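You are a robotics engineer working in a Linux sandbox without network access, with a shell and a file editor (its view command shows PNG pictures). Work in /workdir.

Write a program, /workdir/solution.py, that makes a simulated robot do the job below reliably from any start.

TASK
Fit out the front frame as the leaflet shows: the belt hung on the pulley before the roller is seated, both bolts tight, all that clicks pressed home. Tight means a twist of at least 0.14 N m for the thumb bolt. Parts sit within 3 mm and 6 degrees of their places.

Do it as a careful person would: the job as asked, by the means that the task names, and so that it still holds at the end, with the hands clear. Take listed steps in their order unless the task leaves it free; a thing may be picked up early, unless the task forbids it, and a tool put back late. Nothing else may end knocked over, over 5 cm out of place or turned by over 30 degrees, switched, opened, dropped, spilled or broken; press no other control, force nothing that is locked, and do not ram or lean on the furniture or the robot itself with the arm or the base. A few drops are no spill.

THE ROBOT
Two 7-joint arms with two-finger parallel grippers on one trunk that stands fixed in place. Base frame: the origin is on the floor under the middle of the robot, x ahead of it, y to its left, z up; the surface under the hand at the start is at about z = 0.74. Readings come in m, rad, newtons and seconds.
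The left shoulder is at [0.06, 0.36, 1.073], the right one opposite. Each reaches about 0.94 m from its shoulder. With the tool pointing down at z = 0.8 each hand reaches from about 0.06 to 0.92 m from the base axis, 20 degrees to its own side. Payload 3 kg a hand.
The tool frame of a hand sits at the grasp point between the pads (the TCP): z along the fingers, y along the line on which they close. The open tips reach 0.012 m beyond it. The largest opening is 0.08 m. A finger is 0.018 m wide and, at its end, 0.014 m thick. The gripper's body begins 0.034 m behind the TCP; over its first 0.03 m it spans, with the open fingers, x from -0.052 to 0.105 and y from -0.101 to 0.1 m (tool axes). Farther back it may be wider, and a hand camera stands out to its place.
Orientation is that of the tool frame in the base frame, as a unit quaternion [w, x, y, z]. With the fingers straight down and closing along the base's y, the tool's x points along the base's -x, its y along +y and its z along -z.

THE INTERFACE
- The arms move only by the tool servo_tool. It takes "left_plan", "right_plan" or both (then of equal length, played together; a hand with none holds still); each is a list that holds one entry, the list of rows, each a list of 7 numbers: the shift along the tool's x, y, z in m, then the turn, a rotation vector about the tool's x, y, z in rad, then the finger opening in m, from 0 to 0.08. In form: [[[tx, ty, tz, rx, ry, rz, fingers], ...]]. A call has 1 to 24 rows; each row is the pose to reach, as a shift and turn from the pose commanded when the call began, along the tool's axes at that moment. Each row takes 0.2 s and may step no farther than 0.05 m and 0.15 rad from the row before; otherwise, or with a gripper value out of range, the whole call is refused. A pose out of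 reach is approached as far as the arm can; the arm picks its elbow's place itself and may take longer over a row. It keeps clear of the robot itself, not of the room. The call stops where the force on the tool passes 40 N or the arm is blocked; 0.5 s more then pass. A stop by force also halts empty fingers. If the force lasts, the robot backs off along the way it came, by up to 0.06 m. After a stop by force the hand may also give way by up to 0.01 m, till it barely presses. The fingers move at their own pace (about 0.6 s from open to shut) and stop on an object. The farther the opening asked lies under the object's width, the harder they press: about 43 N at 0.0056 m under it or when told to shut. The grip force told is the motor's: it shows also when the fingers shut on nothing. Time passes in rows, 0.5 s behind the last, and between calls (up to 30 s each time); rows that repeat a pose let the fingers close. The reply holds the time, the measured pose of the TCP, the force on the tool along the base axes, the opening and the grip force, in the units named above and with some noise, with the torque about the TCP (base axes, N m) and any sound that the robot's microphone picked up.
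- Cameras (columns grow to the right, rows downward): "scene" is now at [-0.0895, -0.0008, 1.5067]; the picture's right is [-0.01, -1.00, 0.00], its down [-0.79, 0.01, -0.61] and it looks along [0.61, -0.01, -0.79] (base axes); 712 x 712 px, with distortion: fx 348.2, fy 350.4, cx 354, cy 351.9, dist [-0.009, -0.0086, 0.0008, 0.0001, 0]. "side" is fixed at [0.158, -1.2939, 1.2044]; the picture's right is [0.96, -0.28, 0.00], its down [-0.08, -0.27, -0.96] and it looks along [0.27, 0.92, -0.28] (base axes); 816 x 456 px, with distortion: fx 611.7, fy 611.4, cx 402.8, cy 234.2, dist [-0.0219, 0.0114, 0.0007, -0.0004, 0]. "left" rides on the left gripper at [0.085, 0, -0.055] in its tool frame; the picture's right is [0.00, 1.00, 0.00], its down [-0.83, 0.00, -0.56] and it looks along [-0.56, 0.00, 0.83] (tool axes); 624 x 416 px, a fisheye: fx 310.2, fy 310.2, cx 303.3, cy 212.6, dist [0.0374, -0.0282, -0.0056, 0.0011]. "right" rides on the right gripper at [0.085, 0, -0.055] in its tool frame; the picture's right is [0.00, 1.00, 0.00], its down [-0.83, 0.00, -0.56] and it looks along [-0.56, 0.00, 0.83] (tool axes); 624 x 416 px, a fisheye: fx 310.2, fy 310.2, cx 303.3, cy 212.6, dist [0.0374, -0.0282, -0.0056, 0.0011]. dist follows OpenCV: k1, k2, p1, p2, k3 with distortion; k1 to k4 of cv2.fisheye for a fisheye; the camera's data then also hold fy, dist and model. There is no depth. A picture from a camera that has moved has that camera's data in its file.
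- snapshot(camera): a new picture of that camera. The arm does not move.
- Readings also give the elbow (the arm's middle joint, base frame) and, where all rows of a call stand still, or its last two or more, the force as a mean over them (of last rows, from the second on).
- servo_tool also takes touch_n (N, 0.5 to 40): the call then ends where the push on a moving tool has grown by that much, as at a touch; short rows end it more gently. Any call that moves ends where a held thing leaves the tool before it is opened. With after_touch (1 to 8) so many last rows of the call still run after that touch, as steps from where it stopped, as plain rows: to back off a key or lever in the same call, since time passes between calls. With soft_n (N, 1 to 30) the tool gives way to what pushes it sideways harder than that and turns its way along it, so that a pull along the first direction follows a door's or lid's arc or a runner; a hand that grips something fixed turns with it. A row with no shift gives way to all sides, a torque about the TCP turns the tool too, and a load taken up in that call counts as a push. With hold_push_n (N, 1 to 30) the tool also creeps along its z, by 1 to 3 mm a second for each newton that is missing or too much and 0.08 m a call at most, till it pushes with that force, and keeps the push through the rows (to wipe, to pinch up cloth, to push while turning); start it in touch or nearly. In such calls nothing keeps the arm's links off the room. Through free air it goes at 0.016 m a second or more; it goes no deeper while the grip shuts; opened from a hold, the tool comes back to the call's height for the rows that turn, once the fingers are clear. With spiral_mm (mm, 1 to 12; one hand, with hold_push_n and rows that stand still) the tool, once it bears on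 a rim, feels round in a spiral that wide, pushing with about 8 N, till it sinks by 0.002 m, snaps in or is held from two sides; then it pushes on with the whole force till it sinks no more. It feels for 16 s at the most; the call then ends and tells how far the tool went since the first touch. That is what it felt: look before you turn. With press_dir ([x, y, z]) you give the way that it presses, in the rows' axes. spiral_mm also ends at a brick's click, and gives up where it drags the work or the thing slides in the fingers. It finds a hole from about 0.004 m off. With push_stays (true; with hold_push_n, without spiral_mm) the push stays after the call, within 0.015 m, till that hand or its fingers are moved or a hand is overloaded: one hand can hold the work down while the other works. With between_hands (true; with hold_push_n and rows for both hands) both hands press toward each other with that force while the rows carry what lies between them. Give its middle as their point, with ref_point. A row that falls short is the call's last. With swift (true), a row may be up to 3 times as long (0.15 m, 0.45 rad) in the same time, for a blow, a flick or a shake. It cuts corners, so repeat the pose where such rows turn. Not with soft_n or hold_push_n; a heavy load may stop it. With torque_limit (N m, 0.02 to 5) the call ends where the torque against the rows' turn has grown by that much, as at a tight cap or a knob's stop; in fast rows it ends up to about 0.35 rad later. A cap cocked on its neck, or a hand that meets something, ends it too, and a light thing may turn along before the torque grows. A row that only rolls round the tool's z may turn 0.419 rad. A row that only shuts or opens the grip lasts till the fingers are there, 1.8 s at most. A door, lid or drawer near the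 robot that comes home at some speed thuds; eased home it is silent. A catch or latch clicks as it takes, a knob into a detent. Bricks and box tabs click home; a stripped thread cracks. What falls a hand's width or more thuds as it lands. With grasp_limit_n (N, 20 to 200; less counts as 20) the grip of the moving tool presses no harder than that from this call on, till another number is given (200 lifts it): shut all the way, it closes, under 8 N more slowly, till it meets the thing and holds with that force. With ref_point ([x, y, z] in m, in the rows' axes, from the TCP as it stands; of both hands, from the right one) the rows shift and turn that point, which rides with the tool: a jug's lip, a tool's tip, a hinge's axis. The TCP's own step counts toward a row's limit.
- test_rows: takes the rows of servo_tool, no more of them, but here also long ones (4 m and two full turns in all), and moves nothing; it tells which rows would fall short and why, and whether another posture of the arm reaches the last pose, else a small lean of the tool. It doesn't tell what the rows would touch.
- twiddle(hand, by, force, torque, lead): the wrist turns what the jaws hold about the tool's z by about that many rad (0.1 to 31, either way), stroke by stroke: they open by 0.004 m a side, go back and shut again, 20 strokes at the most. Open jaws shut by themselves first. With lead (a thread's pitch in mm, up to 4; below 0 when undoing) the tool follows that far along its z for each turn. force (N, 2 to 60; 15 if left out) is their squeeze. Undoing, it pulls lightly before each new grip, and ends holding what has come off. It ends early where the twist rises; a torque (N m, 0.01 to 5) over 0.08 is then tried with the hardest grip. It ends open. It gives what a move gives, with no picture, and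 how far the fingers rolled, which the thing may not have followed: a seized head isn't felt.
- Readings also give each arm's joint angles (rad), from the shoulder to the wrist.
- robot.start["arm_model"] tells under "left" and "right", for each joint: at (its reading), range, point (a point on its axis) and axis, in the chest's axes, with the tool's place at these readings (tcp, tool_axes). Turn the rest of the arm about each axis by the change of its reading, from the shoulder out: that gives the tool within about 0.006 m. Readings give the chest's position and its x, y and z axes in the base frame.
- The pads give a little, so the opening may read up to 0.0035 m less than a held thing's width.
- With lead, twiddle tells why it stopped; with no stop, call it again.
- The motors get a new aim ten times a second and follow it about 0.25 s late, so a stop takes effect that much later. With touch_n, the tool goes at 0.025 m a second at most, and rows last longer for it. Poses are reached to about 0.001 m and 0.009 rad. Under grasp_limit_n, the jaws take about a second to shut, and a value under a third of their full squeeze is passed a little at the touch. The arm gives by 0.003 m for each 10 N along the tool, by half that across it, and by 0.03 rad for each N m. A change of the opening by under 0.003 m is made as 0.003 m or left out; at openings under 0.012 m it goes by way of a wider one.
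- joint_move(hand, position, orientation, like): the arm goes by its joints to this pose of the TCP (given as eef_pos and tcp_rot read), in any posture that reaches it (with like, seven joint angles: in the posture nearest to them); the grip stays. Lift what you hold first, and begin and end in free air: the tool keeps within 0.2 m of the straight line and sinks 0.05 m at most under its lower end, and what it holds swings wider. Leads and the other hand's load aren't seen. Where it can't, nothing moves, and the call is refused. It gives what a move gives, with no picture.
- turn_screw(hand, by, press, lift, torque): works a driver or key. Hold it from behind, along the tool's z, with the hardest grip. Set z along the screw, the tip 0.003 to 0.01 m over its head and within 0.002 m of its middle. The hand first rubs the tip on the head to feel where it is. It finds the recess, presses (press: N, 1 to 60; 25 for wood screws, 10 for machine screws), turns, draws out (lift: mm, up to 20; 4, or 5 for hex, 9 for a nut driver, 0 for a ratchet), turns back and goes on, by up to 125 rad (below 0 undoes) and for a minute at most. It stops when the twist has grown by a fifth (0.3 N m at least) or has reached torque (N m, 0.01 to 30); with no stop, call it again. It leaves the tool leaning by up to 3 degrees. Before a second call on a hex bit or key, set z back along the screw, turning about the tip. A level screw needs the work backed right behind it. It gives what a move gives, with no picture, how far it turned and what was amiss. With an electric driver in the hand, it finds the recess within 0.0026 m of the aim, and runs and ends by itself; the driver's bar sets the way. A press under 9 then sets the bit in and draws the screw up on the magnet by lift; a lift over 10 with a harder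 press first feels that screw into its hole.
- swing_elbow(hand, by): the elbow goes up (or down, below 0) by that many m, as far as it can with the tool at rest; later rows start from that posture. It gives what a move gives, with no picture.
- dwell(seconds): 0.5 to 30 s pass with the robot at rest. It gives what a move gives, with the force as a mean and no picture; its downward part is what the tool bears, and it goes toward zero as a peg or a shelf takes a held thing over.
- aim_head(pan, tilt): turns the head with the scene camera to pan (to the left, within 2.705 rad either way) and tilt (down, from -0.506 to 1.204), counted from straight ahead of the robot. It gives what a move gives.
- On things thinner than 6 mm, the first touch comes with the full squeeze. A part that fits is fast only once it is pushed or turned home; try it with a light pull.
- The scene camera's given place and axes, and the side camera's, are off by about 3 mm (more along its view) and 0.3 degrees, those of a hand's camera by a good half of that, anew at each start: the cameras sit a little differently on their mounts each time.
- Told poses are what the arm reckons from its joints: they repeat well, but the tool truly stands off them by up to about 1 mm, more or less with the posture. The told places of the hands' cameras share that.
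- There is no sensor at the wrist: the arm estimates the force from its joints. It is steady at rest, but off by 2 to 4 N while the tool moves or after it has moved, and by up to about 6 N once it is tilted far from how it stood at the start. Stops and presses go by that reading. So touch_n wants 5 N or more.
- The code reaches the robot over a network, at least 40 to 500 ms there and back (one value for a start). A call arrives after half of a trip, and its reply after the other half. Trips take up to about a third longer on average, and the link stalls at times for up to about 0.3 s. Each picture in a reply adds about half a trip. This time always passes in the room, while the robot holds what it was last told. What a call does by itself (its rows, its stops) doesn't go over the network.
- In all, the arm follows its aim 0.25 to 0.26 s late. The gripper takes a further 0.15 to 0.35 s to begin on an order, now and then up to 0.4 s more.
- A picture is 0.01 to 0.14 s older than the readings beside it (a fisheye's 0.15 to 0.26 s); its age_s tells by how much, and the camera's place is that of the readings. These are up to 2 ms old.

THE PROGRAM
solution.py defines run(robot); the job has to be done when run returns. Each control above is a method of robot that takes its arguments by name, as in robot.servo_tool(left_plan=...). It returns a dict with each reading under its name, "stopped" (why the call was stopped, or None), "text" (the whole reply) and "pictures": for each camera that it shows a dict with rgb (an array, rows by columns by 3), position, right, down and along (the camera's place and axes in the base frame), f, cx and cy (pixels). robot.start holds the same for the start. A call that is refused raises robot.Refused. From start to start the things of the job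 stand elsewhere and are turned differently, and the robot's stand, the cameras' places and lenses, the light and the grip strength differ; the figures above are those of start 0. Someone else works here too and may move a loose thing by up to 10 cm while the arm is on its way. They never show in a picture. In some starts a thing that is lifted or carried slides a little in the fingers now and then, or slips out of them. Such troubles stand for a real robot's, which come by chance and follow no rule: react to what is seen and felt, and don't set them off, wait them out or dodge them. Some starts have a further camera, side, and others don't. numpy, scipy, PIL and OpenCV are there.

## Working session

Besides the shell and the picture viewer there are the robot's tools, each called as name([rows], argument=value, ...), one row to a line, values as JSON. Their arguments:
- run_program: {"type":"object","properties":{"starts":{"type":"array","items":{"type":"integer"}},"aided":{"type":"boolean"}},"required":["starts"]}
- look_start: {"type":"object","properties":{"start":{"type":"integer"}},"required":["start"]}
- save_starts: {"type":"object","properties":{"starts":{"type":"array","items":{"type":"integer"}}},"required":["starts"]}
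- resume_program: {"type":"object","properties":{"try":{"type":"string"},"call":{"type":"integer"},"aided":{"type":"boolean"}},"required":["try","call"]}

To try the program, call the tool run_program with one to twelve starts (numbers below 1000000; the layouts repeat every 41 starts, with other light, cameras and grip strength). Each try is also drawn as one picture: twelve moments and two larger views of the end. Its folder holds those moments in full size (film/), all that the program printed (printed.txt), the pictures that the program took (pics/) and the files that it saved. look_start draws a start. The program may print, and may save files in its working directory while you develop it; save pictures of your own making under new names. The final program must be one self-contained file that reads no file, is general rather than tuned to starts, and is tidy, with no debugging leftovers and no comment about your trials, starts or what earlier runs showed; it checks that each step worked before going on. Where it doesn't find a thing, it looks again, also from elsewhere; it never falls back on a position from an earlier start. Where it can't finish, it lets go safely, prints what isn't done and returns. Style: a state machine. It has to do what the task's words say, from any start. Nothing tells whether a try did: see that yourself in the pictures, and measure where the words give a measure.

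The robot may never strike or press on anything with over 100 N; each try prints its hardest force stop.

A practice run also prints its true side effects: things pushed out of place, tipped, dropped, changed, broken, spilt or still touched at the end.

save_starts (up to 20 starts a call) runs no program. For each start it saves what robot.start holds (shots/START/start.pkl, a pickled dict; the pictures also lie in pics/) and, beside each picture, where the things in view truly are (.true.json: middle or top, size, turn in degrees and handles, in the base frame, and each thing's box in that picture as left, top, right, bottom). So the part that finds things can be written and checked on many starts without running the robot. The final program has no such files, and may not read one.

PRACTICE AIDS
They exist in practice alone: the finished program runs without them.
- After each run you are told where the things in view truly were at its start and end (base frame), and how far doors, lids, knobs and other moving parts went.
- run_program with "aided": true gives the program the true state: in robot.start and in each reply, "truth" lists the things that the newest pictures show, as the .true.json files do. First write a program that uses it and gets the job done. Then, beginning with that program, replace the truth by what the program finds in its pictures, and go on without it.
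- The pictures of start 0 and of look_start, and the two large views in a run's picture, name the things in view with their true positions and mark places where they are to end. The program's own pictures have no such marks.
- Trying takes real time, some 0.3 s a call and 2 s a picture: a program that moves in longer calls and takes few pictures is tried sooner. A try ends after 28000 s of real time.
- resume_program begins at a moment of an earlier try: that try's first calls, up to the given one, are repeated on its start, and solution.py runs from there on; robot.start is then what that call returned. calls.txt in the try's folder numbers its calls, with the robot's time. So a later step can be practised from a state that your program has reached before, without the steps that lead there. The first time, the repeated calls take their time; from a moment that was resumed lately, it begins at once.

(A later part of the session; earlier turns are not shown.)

View /tmp/a.png

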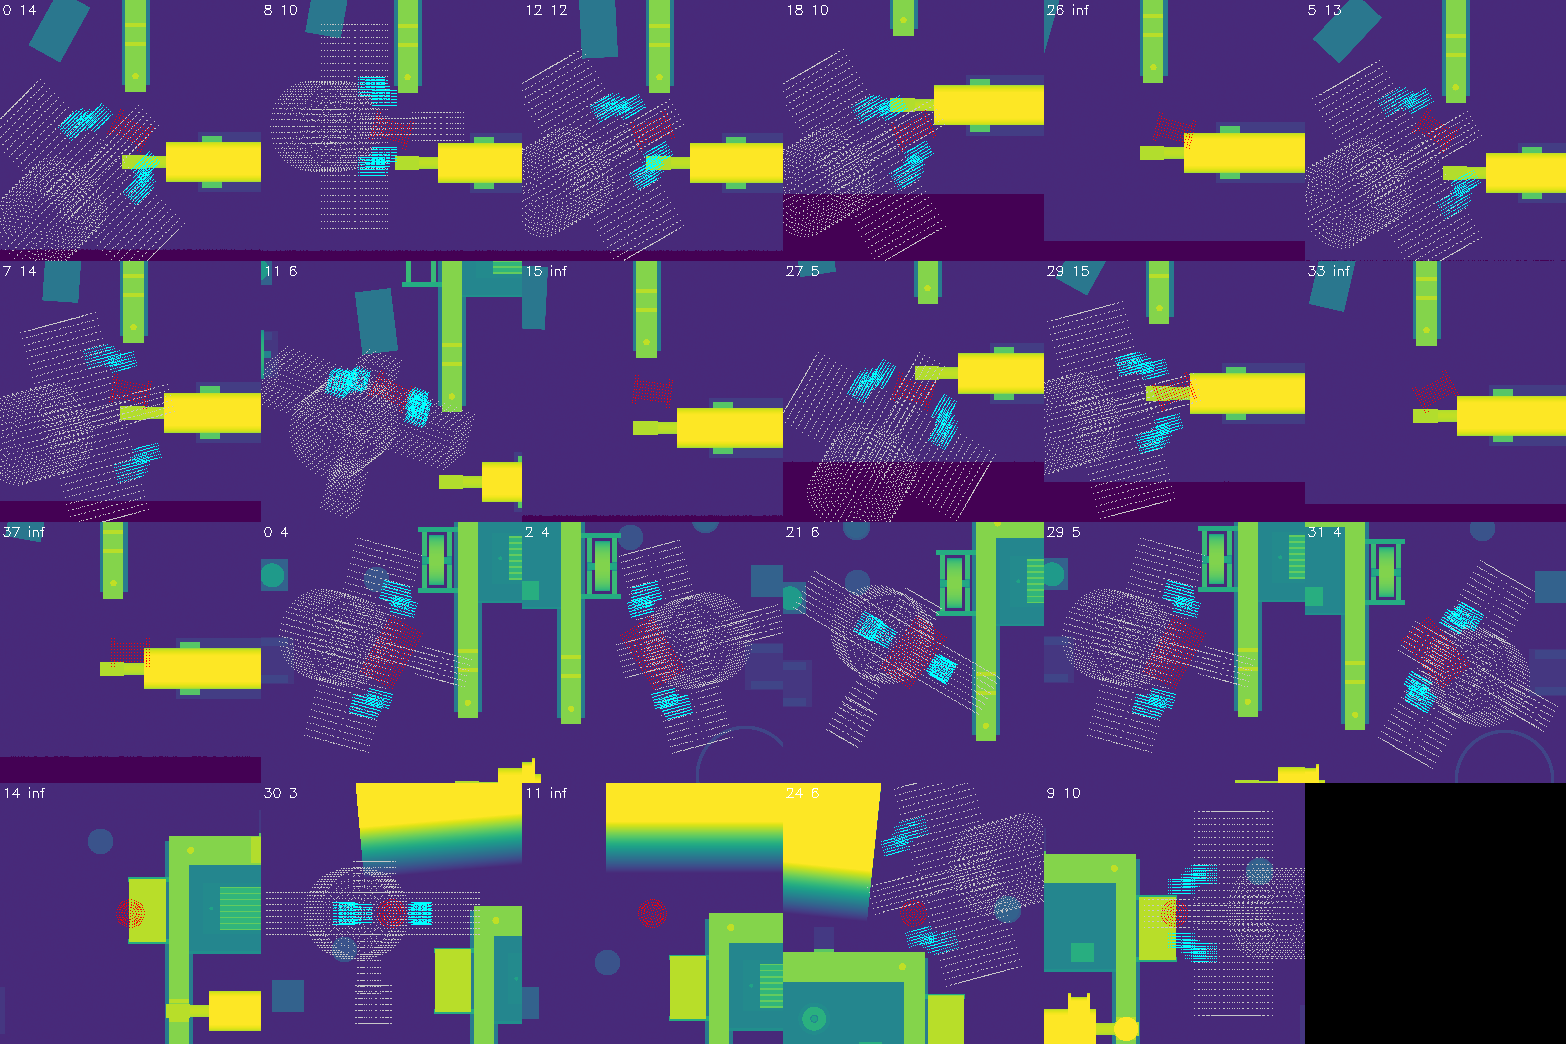

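```bash
cd /workdir; ls; ls dev dev/src; wc -l dev/src/*
```

```text
dev
pics
runs
shots
solution.py
start0
dev:
base0.py
build.py
exp1.py
exp2.py
exp3.py
exp4.py
exp_head.py
ff.pkl
ff2.pkl
ff2.py
ff3.pkl
ff3.py
fitframe.py
fp.py
geo.py
lib.py
lib0.py
old_geometry.py
old_hand.py
src
t1.py
t10.py
t11.py
t2.py
t3.py
t4.py
t5.py
t6.py
t7.py
t8.py
t9.py

dev/src:
10_geometry.py
20_models.py
30_vision.py
35_find.py
40_hand.py
45_bench.py
50_plan.py
  310 dev/src/10_geometry.py
  151 dev/src/20_models.py
  254 dev/src/30_vision.py
  136 dev/src/35_find.py
  156 dev/src/40_hand.py
   62 dev/src/45_bench.py
  160 dev/src/50_plan.py
 1229 total
```

```bash
cd /workdir/dev; cat src/10_geometry.py src/20_models.py
```

```text
import itertools
from dataclasses import dataclass
from enum import Enum, auto
from functools import cache, cached_property
from operator import attrgetter, itemgetter

import cv2
import numpy as np
from scipy.spatial.transform import Rotation

MM = 0.001
DEG = np.pi / 180
X, Y, Z = np.eye(3)
ORIGIN = np.eye(4)


# ------------------------------------------------------------------ poses

def pose(shift=(0, 0, 0), turn=(0, 0, 0)):
    """A 4 x 4 pose from a shift and a rotation vector."""
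    T = np.eye(4)
    T[:3, :3] = cv2.Rodrigues(np.array(turn, float))[0]
    T[:3, 3] = shift
    return T


def at_mm(x, y, z=0):
    return pose(np.array([x, y, z]) * MM)


def inverse(T):
    out = np.eye(4)
    out[:3, :3] = T[:3, :3].T
    out[:3, 3] = -T[:3, 3] @ T[:3, :3]
    return out


def apply(T, points):
    return np.asarray(points) @ T[:3, :3].T + T[:3, 3]


def apply_each(poses, points):
    poses = np.asarray(poses)
    return points @ poses[:, :3, :3].transpose(0, 2, 1) + poses[:, None, :3, 3]


def shifted(T, shift):
    """T moved along the outer axes."""
    out = T.copy()
    out[:3, 3] += shift
    return out


def turned(T, turn, about):
    """T turned round a point, both given in the outer axes."""
    return pose(about, turn) @ shifted(T, -np.asarray(about))


def rotvec(T):
    return Rotation.from_matrix(T[:3, :3]).as_rotvec()


def angle_between(A, B):
    return np.arccos(np.clip(((A[:3, :3] * B[:3, :3]).sum() - 1) / 2, -1, 1))


def distance_between(A, B):
    return np.linalg.norm(A[:3, 3] - B[:3, 3])


def tilt_of(T):
    return np.arccos(np.clip(T[2, 2], -1, 1))


def blend(A, B, share):
    """The pose that share of the straight way from A to B."""
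    step = inverse(A) @ B
    return A @ pose(step[:3, 3] * share, rotvec(step) * share)


def unit(v):
    return v / (np.linalg.norm(v, axis=-1, keepdims=True) + 1e-12)


def swing(start, end):
    """The shortest turn that takes one direction into another."""
    axis = np.cross(start, end)
    return unit(axis) * np.arctan2(np.linalg.norm(axis), start @ end)


def adjoint(T):
    """Maps a small shift and turn given in the axes of T to the outer axes."""
    R = T[:3, :3]
    return np.block([[R, np.cross(T[:3, 3], R.T).T], [np.zeros((3, 3)), R]])


def ticks(reach, step):
    """Evenly spaced values from -reach to reach, zero among them."""
    count = round(reach / step)
    return np.arange(-count, count + 1) * step


def grid(*axes):
    return np.stack(np.meshgrid(*axes, indexing="ij"), -1).reshape(-1, len(axes))


# ------------------------------------------------------------------ solids

class Solid:
    """A box, or a cylinder round one of the axes, given by its extents in mm.

    One without thickness is a mark on a face. The edges of one that is not sharp are not looked for."""

    def __init__(self, x, y, z, axis=None, bore=0, sharp=True, painted=True):
        extents = np.sort(np.array([x, y, z], float)) * MM
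        self.centre, self.half = extents.mean(1), (extents[:, 1] - extents[:, 0]) / 2
        self.axis, self.across = axis, [k for k in range(3) if k != axis]
        self.radius, self.bore = self.half[self.across[0]], bore / 2 * MM
        self.sharp, self.painted, self.flat = sharp, painted, self.half.min() == 0
        self.corners = self.centre + self.half * grid(*[(-1, 1)] * 3)

    def distance(self, points):
        """Signed distance of points from the surface."""
        q = np.abs(points - self.centre).T
        if self.axis is None:
            d = q - self.half[:, None]
        else:
            off_axis = np.hypot(*q[self.across])
            radial = np.maximum(off_axis - self.radius, (self.bore or -1) - off_axis)
            d = np.array([radial, q[self.axis] - self.half[self.axis]])
        return np.sqrt((np.maximum(d, 0) ** 2).sum(0)) + np.minimum(d.max(0), 0)

    def hit(self, eye, rays, grow):
        """How far each ray runs before it enters the solid, infinite where it misses."""
        start, half = eye - self.centre, np.maximum(self.half + grow, 0)
        near, far = 0, np.inf
        for k in range(3) if self.axis is None else [self.axis]:
            middle, spread = -start[k] / rays[:, k], half[k] / np.abs(rays[:, k])
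            near, far = np.maximum(near, middle - spread), np.minimum(far, middle + spread)
        if self.axis is not None:
            flat_rays, flat_start = rays[:, self.across], start[self.across]
            length = (flat_rays ** 2).sum(1)
            middle = -(flat_rays @ flat_start) / length
            outer, inner = [np.sqrt(np.maximum(middle ** 2 - (flat_start @ flat_start - r * r) / length, 0))
                            for r in (self.radius + grow, self.bore and self.bore - grow)]
            near, far = np.maximum(near, middle - outer), np.minimum(far, middle + outer)
            near = np.where(np.abs(near - middle) < inner, middle + inner, near)
        return np.where(near < far, near, np.inf)

    def line(self, middle, k, spacing):
        """Points on a line through the whole length of the solid along axis k."""
        count = round(2 * self.half[k] / spacing)
        return middle + np.outer((np.arange(count) * 2 + 1 - count) / max(count, 1) * self.half[k], np.eye(3)[k])

    def edges(self, spacing):
        """Rows of point, tangent and two outward directions along the edges."""
        axes, rows = np.eye(3), []
        ends = [(-axes[k], axes[k]) if self.half[k] else (axes[k],) for k in range(3)]
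        if self.axis is None:
            for k in range(3):
                for a, b in itertools.product(ends[k - 1], ends[k - 2]):
                    rows.append((self.line(self.centre + (a + b) * self.half, k, spacing), axes[k], a, b))
        else:
            a, b = axes[self.across]
            for radius, end in itertools.product({self.radius, self.bore or self.radius}, ends[self.axis]):
                turn = np.linspace(0, 2 * np.pi, max(6, round(2 * np.pi * radius / spacing)), False)[:, None]
                spoke, tangent = np.cos(turn) * a + np.sin(turn) * b, np.cos(turn) * b - np.sin(turn) * a
                rows.append((self.centre + end * self.half + radius * spoke, tangent, spoke, end))
        return np.concatenate([np.stack(np.broadcast_arrays(*row), 1) for row in rows])

    def flanks(self, eye, spacing):
        """Points and tangents of the two straight outlines that a cylinder shows to the eye."""
        u, v = (eye - self.centre)[self.across]
        a, b = np.eye(3)[self.across]
        turns = np.arctan2(v, u) + np.array([-1, 1]) * np.arccos(self.radius / max(np.hypot(u, v), self.radius))
        points = np.concatenate([self.line(self.centre + self.radius * (np.cos(t) * a + np.sin(t) * b),
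                                           self.axis, spacing) for t in turns])
        return points, np.tile(np.eye(3)[self.axis], (len(points), 1))

    def skin(self, spacing):
        """Points spread over the whole surface."""
        points = grid(*[np.linspace(-1, 1, max(2, int(np.ceil(2 * h / spacing)) + 1)) for h in self.half])
        points = points[np.abs(points).max(1) == 1]
        if self.axis is not None:
            reach = np.abs(points[:, self.across]).max(1)
            points[:, self.across] = unit(points[:, self.across]) * reach[:, None]
            points = points[reach * self.radius >= self.bore]
        return self.centre + points * self.half


def span(middle, size):
    return middle - size / 2, middle + size / 2


def block(size_x, size_y, z, at=(0, 0), **more):
    return Solid(span(at[0], size_x), span(at[1], size_y), z, **more)


def post(diameter, z, at=(0, 0), **more):
    """An upright cylinder."""
    return Solid(span(at[0], diameter), span(at[1], diameter), z, axis=2, **more)


def drum(diameter, y, height=0, **more):
    """A cylinder that lies along y."""
    return Solid(span(0, diameter), y, span(height, diameter), axis=1, **more)


def spot(diameter, x, height):
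    """A round mark on a face that looks along x."""
    return Solid((x, x), span(0, diameter), span(height, diameter), axis=0)


class Shape:
    """Solids that together make one thing."""

    def __init__(self, *solids):
        self.solids = solids
        self.massive = [s for s in solids if not s.flat]
        corners = np.concatenate([s.corners for s in solids])
        self.low, self.high = corners.min(0), corners.max(0)
        self.centre, self.radius = (self.low + self.high) / 2, np.linalg.norm(self.high - self.low) / 2

    def distance(self, points):
        return np.min([s.distance(points) for s in self.massive], 0)

    def hit(self, eye, rays, grow=0.0):
        rays = np.where(np.abs(rays) < 1e-9, 1e-9, rays)
        return np.min([s.hit(eye, rays, grow) for s in self.massive], 0)

    @cached_property
    def painted(self):
        return Shape(*[s for s in self.massive if s.painted])

    @cached_property
    def skin(self):
        return np.concatenate([s.skin(max(3 * MM, self.radius / 22)) for s in self.massive])

    @cache
    def creases(self, spacing):
        """Points and tangents of the marks, and of the edges that no other solid covers or continues."""
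        found = []
        for solid in (s for s in self.solids if s.sharp):
            points, tangents, a, b = solid.edges(spacing).transpose(1, 0, 2)
            filled = sum(self.distance(points + 0.2 * MM * (i * a + j * b)) < 0 for i in (-1, 1) for j in (-1, 1))
            keep = (filled % 2 == 1) | solid.flat
            found.append((points[keep], tangents[keep]))
        return found

    def outline(self, eye, spacing):
        """Points and tangents of all lines that the shape shows to the eye."""
        flanks = [s.flanks(eye, spacing) for s in self.massive if s.sharp and s.axis is not None]
        points, tangents = map(np.concatenate, zip(*self.creases(spacing), *flanks))
        reach = np.linalg.norm(points - eye, axis=1)
        seen = self.hit(eye, unit(points - eye), -0.1 * MM) > reach - 0.1 * MM
        return points[seen], tangents[seen]


class Body:
    """A shape that stands at a pose."""

    def __init__(self, shape, place):
        self.shape, self.pose, self.back = shape, place, inverse(place)
        self.centre = apply(place, shape.centre)

    @cached_property
    def top(self):
        return apply(self.pose, self.shape.skin)[:, 2].max()

    @cached_property
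    def boxes(self):
        """Lowest and highest corner of each solid, in the outer axes."""
        corners = np.array([apply(self.pose, s.corners) for s in self.shape.massive])
        return corners.min(1), corners.max(1)

    def hit(self, eye, rays, grow=0.0):
        lengths = np.full(len(rays), np.inf)
        towards = self.centre - eye
        near = towards @ towards - (rays @ towards) ** 2 < (self.shape.radius + 2 * grow) ** 2
        if near.any():
            lengths[near] = self.shape.hit(apply(self.back, eye), rays[near] @ self.pose[:3, :3], grow)
        return lengths


def hidden(eye, points, bodies, grow=1 * MM):
    """Which points the bodies hide from the eye."""
    rays, reach = unit(points - eye), np.linalg.norm(points - eye, axis=1)
    behind = np.zeros(len(points), bool)
    for body in bodies:
        behind |= body.hit(eye, rays, grow) < reach - 3 * grow
    return behind


def gaps(points, bodies, most):
    """How far each point is from the nearest of the bodies, up to a most."""
    flat = points.reshape(-1, 3)
    order = np.argsort(flat[:, 1])
    xs, ys, zs = flat[order].T.copy()
    lowest, highest = flat.min(0) - most, flat.max(0) + most
    result = np.full(len(flat), most)
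    for body in bodies:
        lows, highs = body.boxes
        for k in np.flatnonzero(((lows < highest) & (highs > lowest)).all(1)):
            low, high = lows[k] - most, highs[k] + most
            a, b = np.searchsorted(ys, (low[1], high[1]))
            near = order[a:b][(zs[a:b] < high[2]) & (xs[a:b] > low[0]) & (xs[a:b] < high[0])]
            if len(near):
                found = body.shape.massive[k].distance(apply(body.back, flat[near]))
                result[near] = np.minimum(result[near], found)
    return result.reshape(points.shape[:-1])


# ------------------------------------------------------------------ the work
# Sizes are in mm. The bench axes have their origin on the table under the middle of the frame,
# x along its arms toward the beam, y to the left and z up.

LEFT, RIGHT = 1, -1
SIDES = (LEFT, RIGHT)
TABLE_HEIGHT = 0.74
TABLE = Shape(Solid((-275, 430), (-1000, 465), (-200, 0)))
TRAY = Solid((-3, 85), (-200, 200), (30, 34.3))


def frame_side(s):
    """One arm of the frame with its wheel bracket and the block that it stands on."""
    def y(a, b):
        return s * a, s * b

    solids = [Solid((-117.5, 85), y(200, 220), (30, 70)), Solid((-111, 109), y(195.7, 223.8), (0, 30)),
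              Solid((7, 12), y(220, 260), (30.5, 50)), Solid((68, 73), y(220, 260), (30.5, 50)),
              post(6.3, (70, 79), (-102, s * 210)), post(7, (70, 79), (100, s * 198)),
              post(6.4, (70, 70), (-60, s * 210)), Solid((114.5, 117.5), y(110, 130), (0, 63)),
              Solid((117.5, 140), y(110, 130), (0, 5), sharp=False)]
    for cheek in y(226, 231), y(251, 256):
        solids += [Solid((12, 68), cheek, (30.5, 41)), Solid((12, 35.5), cheek, (41, 56)),
                   Solid((44.5, 68), cheek, (41, 56))]
    return solids + [block(4, 20, (70, 78), (x, s * 210), sharp=False) for x in (-69.5, -50.5)]


FRAME = Shape(
    TRAY, Solid((-3, -0.4), (-200, 200), (34.3, 38)), Solid((85, 114.5), (-9.4, 9.4), (30, 58.5)),
    *[Solid((85, 114.5), (s * 9.4, s * 220), (30, 70)) for s in SIDES], block(14.3, 75.3, (70, 70), (99.9, -90.2)),
    post(3.8, (34.3, 46.5), (42, 83.5)), post(3.8, (34.3, 46.5), (42, 177.5)),
    post(5.8, (34.3, 46.5), (48, -40)), post(5.8, (34.3, 46.5), (48, -110)),
    post(32, (34.3, 45), (42, 30), bore=27), post(22.3, (70, 77), (99.7, 59.7), bore=18),
    block(19, 23.5, (34.3, 51), (15.7, -166.2)), block(13.9, 17.5, (51, 51), (15.7, -166.2)),
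    block(25.5, 36, (70, 77), (100, 120), sharp=False), *frame_side(LEFT), *frame_side(RIGHT))

STANDS = Shape(
    Solid((-217, -157), (-105, 148), (0, 6)), *[block(52, 20, (6, 62), (-187, y)) for y in (-91, 134)],
    *[block(47, 43, (0, 4), (-60, s * 405)) for s in SIDES],
    *[block(8, 32, (4, 9), (x, s * 405)) for s in SIDES for x in (-78, -42)],
    *[block(32, 32, (0, 19.3), (25, s * 405)) for s in SIDES])

NEXT_JOB = Shape(Solid((-280, -40), (-900, -480), (0, 14)), Solid((-35, 100), (-900, -545), (0, 75)),
                 Solid((125, 350), (-900, -595), (0, 260)))

LEAFLET = Shape(Solid((0, 1), (-210, 210), (3, 303)), Solid((0, 0), (-200, 200), (11, 275)))
LEAFLET_STAND = Shape(Solid((-7, 150), (-218, 218), (-5, 310)))
LEAFLET_LEAN = pose(turn=30 * DEG * Y)


@dataclass(frozen=True)
class Paint:
    """A colour in shares of the table's, and how far shade may dim and light may raise it."""
    colour: tuple
    darkest: float = 0.45
    brightest: float = 1.6
    on_top: bool = False    # it stands out only on the faces that look up


RIBBED, CREAM = Paint(None, on_top=True), Paint((1.5, 1.47, 1.44), 0.84, on_top=True)
NAVY, GREY, BLACK = Paint((0.55, 0.6, 0.69), 0.4, 1.2), Paint((0.6, 0.6, 0.63), 0.7, 1.25), Paint((0.3, 0.3, 0.31), 0.2, 1.4)
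GREEN, BLUE, YELLOW = Paint((0.24, 0.51, 0.31)), Paint((0.19, 0.41, 0.85)), Paint((1.25, 1.04, 0.26))
ORANGE, SCARLET, CRIMSON = Paint((1.2, 0.62, 0.25)), Paint((1.13, 0.42, 0.3)), Paint((1.2, 0.4, 0.39), 0.3)


@dataclass(frozen=True)
class Grip:
    """Faces to take a part by: the turn of the closing line off the part's y (None: any), their distance
    apart, and the band of heights that the pads may cover."""
    turn: float
    width: float
    band: tuple


@dataclass(eq=False)
class Kind:
    """A sort of part, in its own axes: upright as it is fitted, the origin under its middle."""
    name: str
    shape: Shape
    paint: Paint
    ways_round: int         # how many turns about z look and fit alike; 0 for any
    grips: list
    rim: float              # how far above its seat it first meets the frame
    soft: bool = False
    let_go: float = 0       # how far above its seat the fingers have to leave it
    stands: tuple = ()      # the holders on the bench that are made for it

    @cached_property
    def turns(self):
        """The turns about its z that leave the part as it was."""
        return [pose(turn=angle * Z) for angle in np.linspace(0, 2 * np.pi, self.ways_round or 24, False)]

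    def spins(self, place):
        """Whether a turn about the vertical makes no difference to it at this pose."""
        return self.ways_round == 0 and abs(place[2, 2]) > 0.98


MODULE = Kind("power module", Shape(
    block(51, 110.5, (0, 2), painted=False), block(43.6, 76.3, (2, 20)),
    *[block(1.6, 76.3, (20, 30.4), (6 * k, 0)) for k in np.arange(-3.5, 4)],
    *[post(6.8, (2, 2), (0, s * 47)) for s in SIDES]), RIBBED, 2, [Grip(90, 44, (20, 30))], rim=13)
CAPACITOR = Kind("capacitor", Shape(post(24.7, (0, 36.2)), post(19, (36.2, 36.2))),
                 GREEN, 0, [Grip(None, 25, (14, 36))], rim=11)
SENSOR = Kind("sensor", Shape(block(11.7, 15.7, (0, 42)), spot(4, -5.85, 35)),
              ORANGE, 1, [Grip(0, 16, (21, 42)), Grip(90, 12, (21, 42))], rim=17)
PAD = Kind("motor pad", Shape(post(32, (0, 2.5), bore=8), post(23.7, (2.5, 18), bore=8)),
           BLUE, 0, [Grip(None, 24, (4.5, 18))], rim=13, soft=True)
GROMMET = Kind("cord grommet", Shape(
    block(31.5, 17.5, (0, 22)), *[block(2.8, 27.5, (0, 22), (s * 17.15, 0)) for s in SIDES],
    *[spot(7, s * 18.55, 10) for s in SIDES]), CREAM, 2, [Grip(0, 18, (13.5, 22)), Grip(90, 37, (4, 22))], rim=12)
BREAKER = Kind("breaker", Shape(post(15.3, (0, 20)), post(9.5, (20, 24))),
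               YELLOW, 0, [Grip(None, 16, (9, 20))], rim=7)
SWITCH = Kind("switch", Shape(block(17.5, 27.7, (0, 17)), block(14, 22, (17, 20))),
              CRIMSON, 2, [Grip(0, 28, (9, 17)), Grip(90, 18, (9, 17))], rim=7)
WHEEL = Kind("wheel", Shape(drum(49.6, span(0, 15.5), 25), drum(7.4, span(0, 28.5), 25, painted=False)),
             GREY, 2, [Grip(0, 16, (39, 50))], rim=15, let_go=13, stands=tuple(at_mm(-60, s * 405, 4.3) for s in SIDES))
HOOD = Kind("hood", Shape(block(62.6, 36, (0, 28))), BLACK, 2, [Grip(90, 63, (9, 28)), Grip(0, 36.5, (21.5, 28))], rim=20)
BELT = Kind("belt", Shape(post(99.7, (0, 9.4), bore=93)), BLACK, 0, [], rim=0)
ROLLER = Kind("roller", Shape(
    drum(40, (-180, 180), painted=False), drum(72, (-155, -152)), drum(63, (-171, -155)), drum(72, (-174, -171)),
    drum(12, (-199, 199), painted=False), *[block(14, 24, (-4, 4), (0, s * 211), painted=False) for s in SIDES],
    *[post(7.2, (4, 4), (0, s * 210)) for s in SIDES]),
    BLACK, 1, [Grip(90, 40, (-9, 9))], rim=8, stands=(at_mm(-187, 0, 73),))
BOLT = Kind("thumb bolt", Shape(post(24, (28, 40)), post(6, (0, 28), painted=False)),
            None, 0, [Grip(None, 24, (30, 40))], rim=28, stands=tuple(at_mm(25, s * 405, 2.7) for s in SIDES))
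BUMPER = Kind("bumper", Shape(post(27.7, (0, 16)), post(23, (16, 19.5))), BLACK, 0, [Grip(None, 28, (2.5, 16))], rim=9, soft=True)
CUSHION = Kind("cushion", Shape(post(25.6, (0, 13.9))), SCARLET, 0, [Grip(None, 26, (2.5, 14))], rim=9, soft=True)

# The leaflet's steps in their order, as the kind of part and its seat.
STEPS = [
    (MODULE, at_mm(42, 130.3, 34)), (CAPACITOR, at_mm(42, 30, 34)),
    (PAD, at_mm(48, -40, 34)), (PAD, at_mm(48, -110, 34)), (SENSOR, at_mm(15.8, -166.1, 34)),
    (BREAKER, at_mm(99.8, 59.8, 70)), (GROMMET, at_mm(99.8, 0, 58.5)), (SWITCH, at_mm(99.8, 119.8, 70)),
    *[(WHEEL, at_mm(40, s * 241, 20)) for s in SIDES],
    *[(HOOD, at_mm(40, -s * 241, 50)) for s in SIDES],
    (BELT, None), (ROLLER, at_mm(-60, 0, 74)),
    *[(BOLT, at_mm(-60, -s * 210, 50)) for s in SIDES],
    *[step for s in SIDES for step in ((BUMPER, at_mm(100, s * 198, 70)), (CUSHION, at_mm(-102, s * 210, 70)))]]


@cache
def gripper(opening_mm):
    """The fingers and the rest of the hand, in the tool's axes."""
    w = opening_mm / 2
    steps = [(9, 0, 14.5, (-6, 12)), (9.5, 7, 19, (-12, -6)), (10, 10, 25, (-20, -12)), (11, 10, 28, (-34, -20))]
    fingers = [Solid((-x, x), (s * (w + inner), s * (w + outer)), z) for x, inner, outer, z in steps for s in SIDES]
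    return Shape(*fingers), Shape(
        Solid((-21, 21), (-102, 102), (-100, -34)), Solid((-52, -21), (-17, 17), (-80, -44)),
        Solid((72, 110), (-14, 14), (-84, -46)), Solid((21, 80), (-8, 8), (-100, -68)), post(90, (-170, -100)))
```

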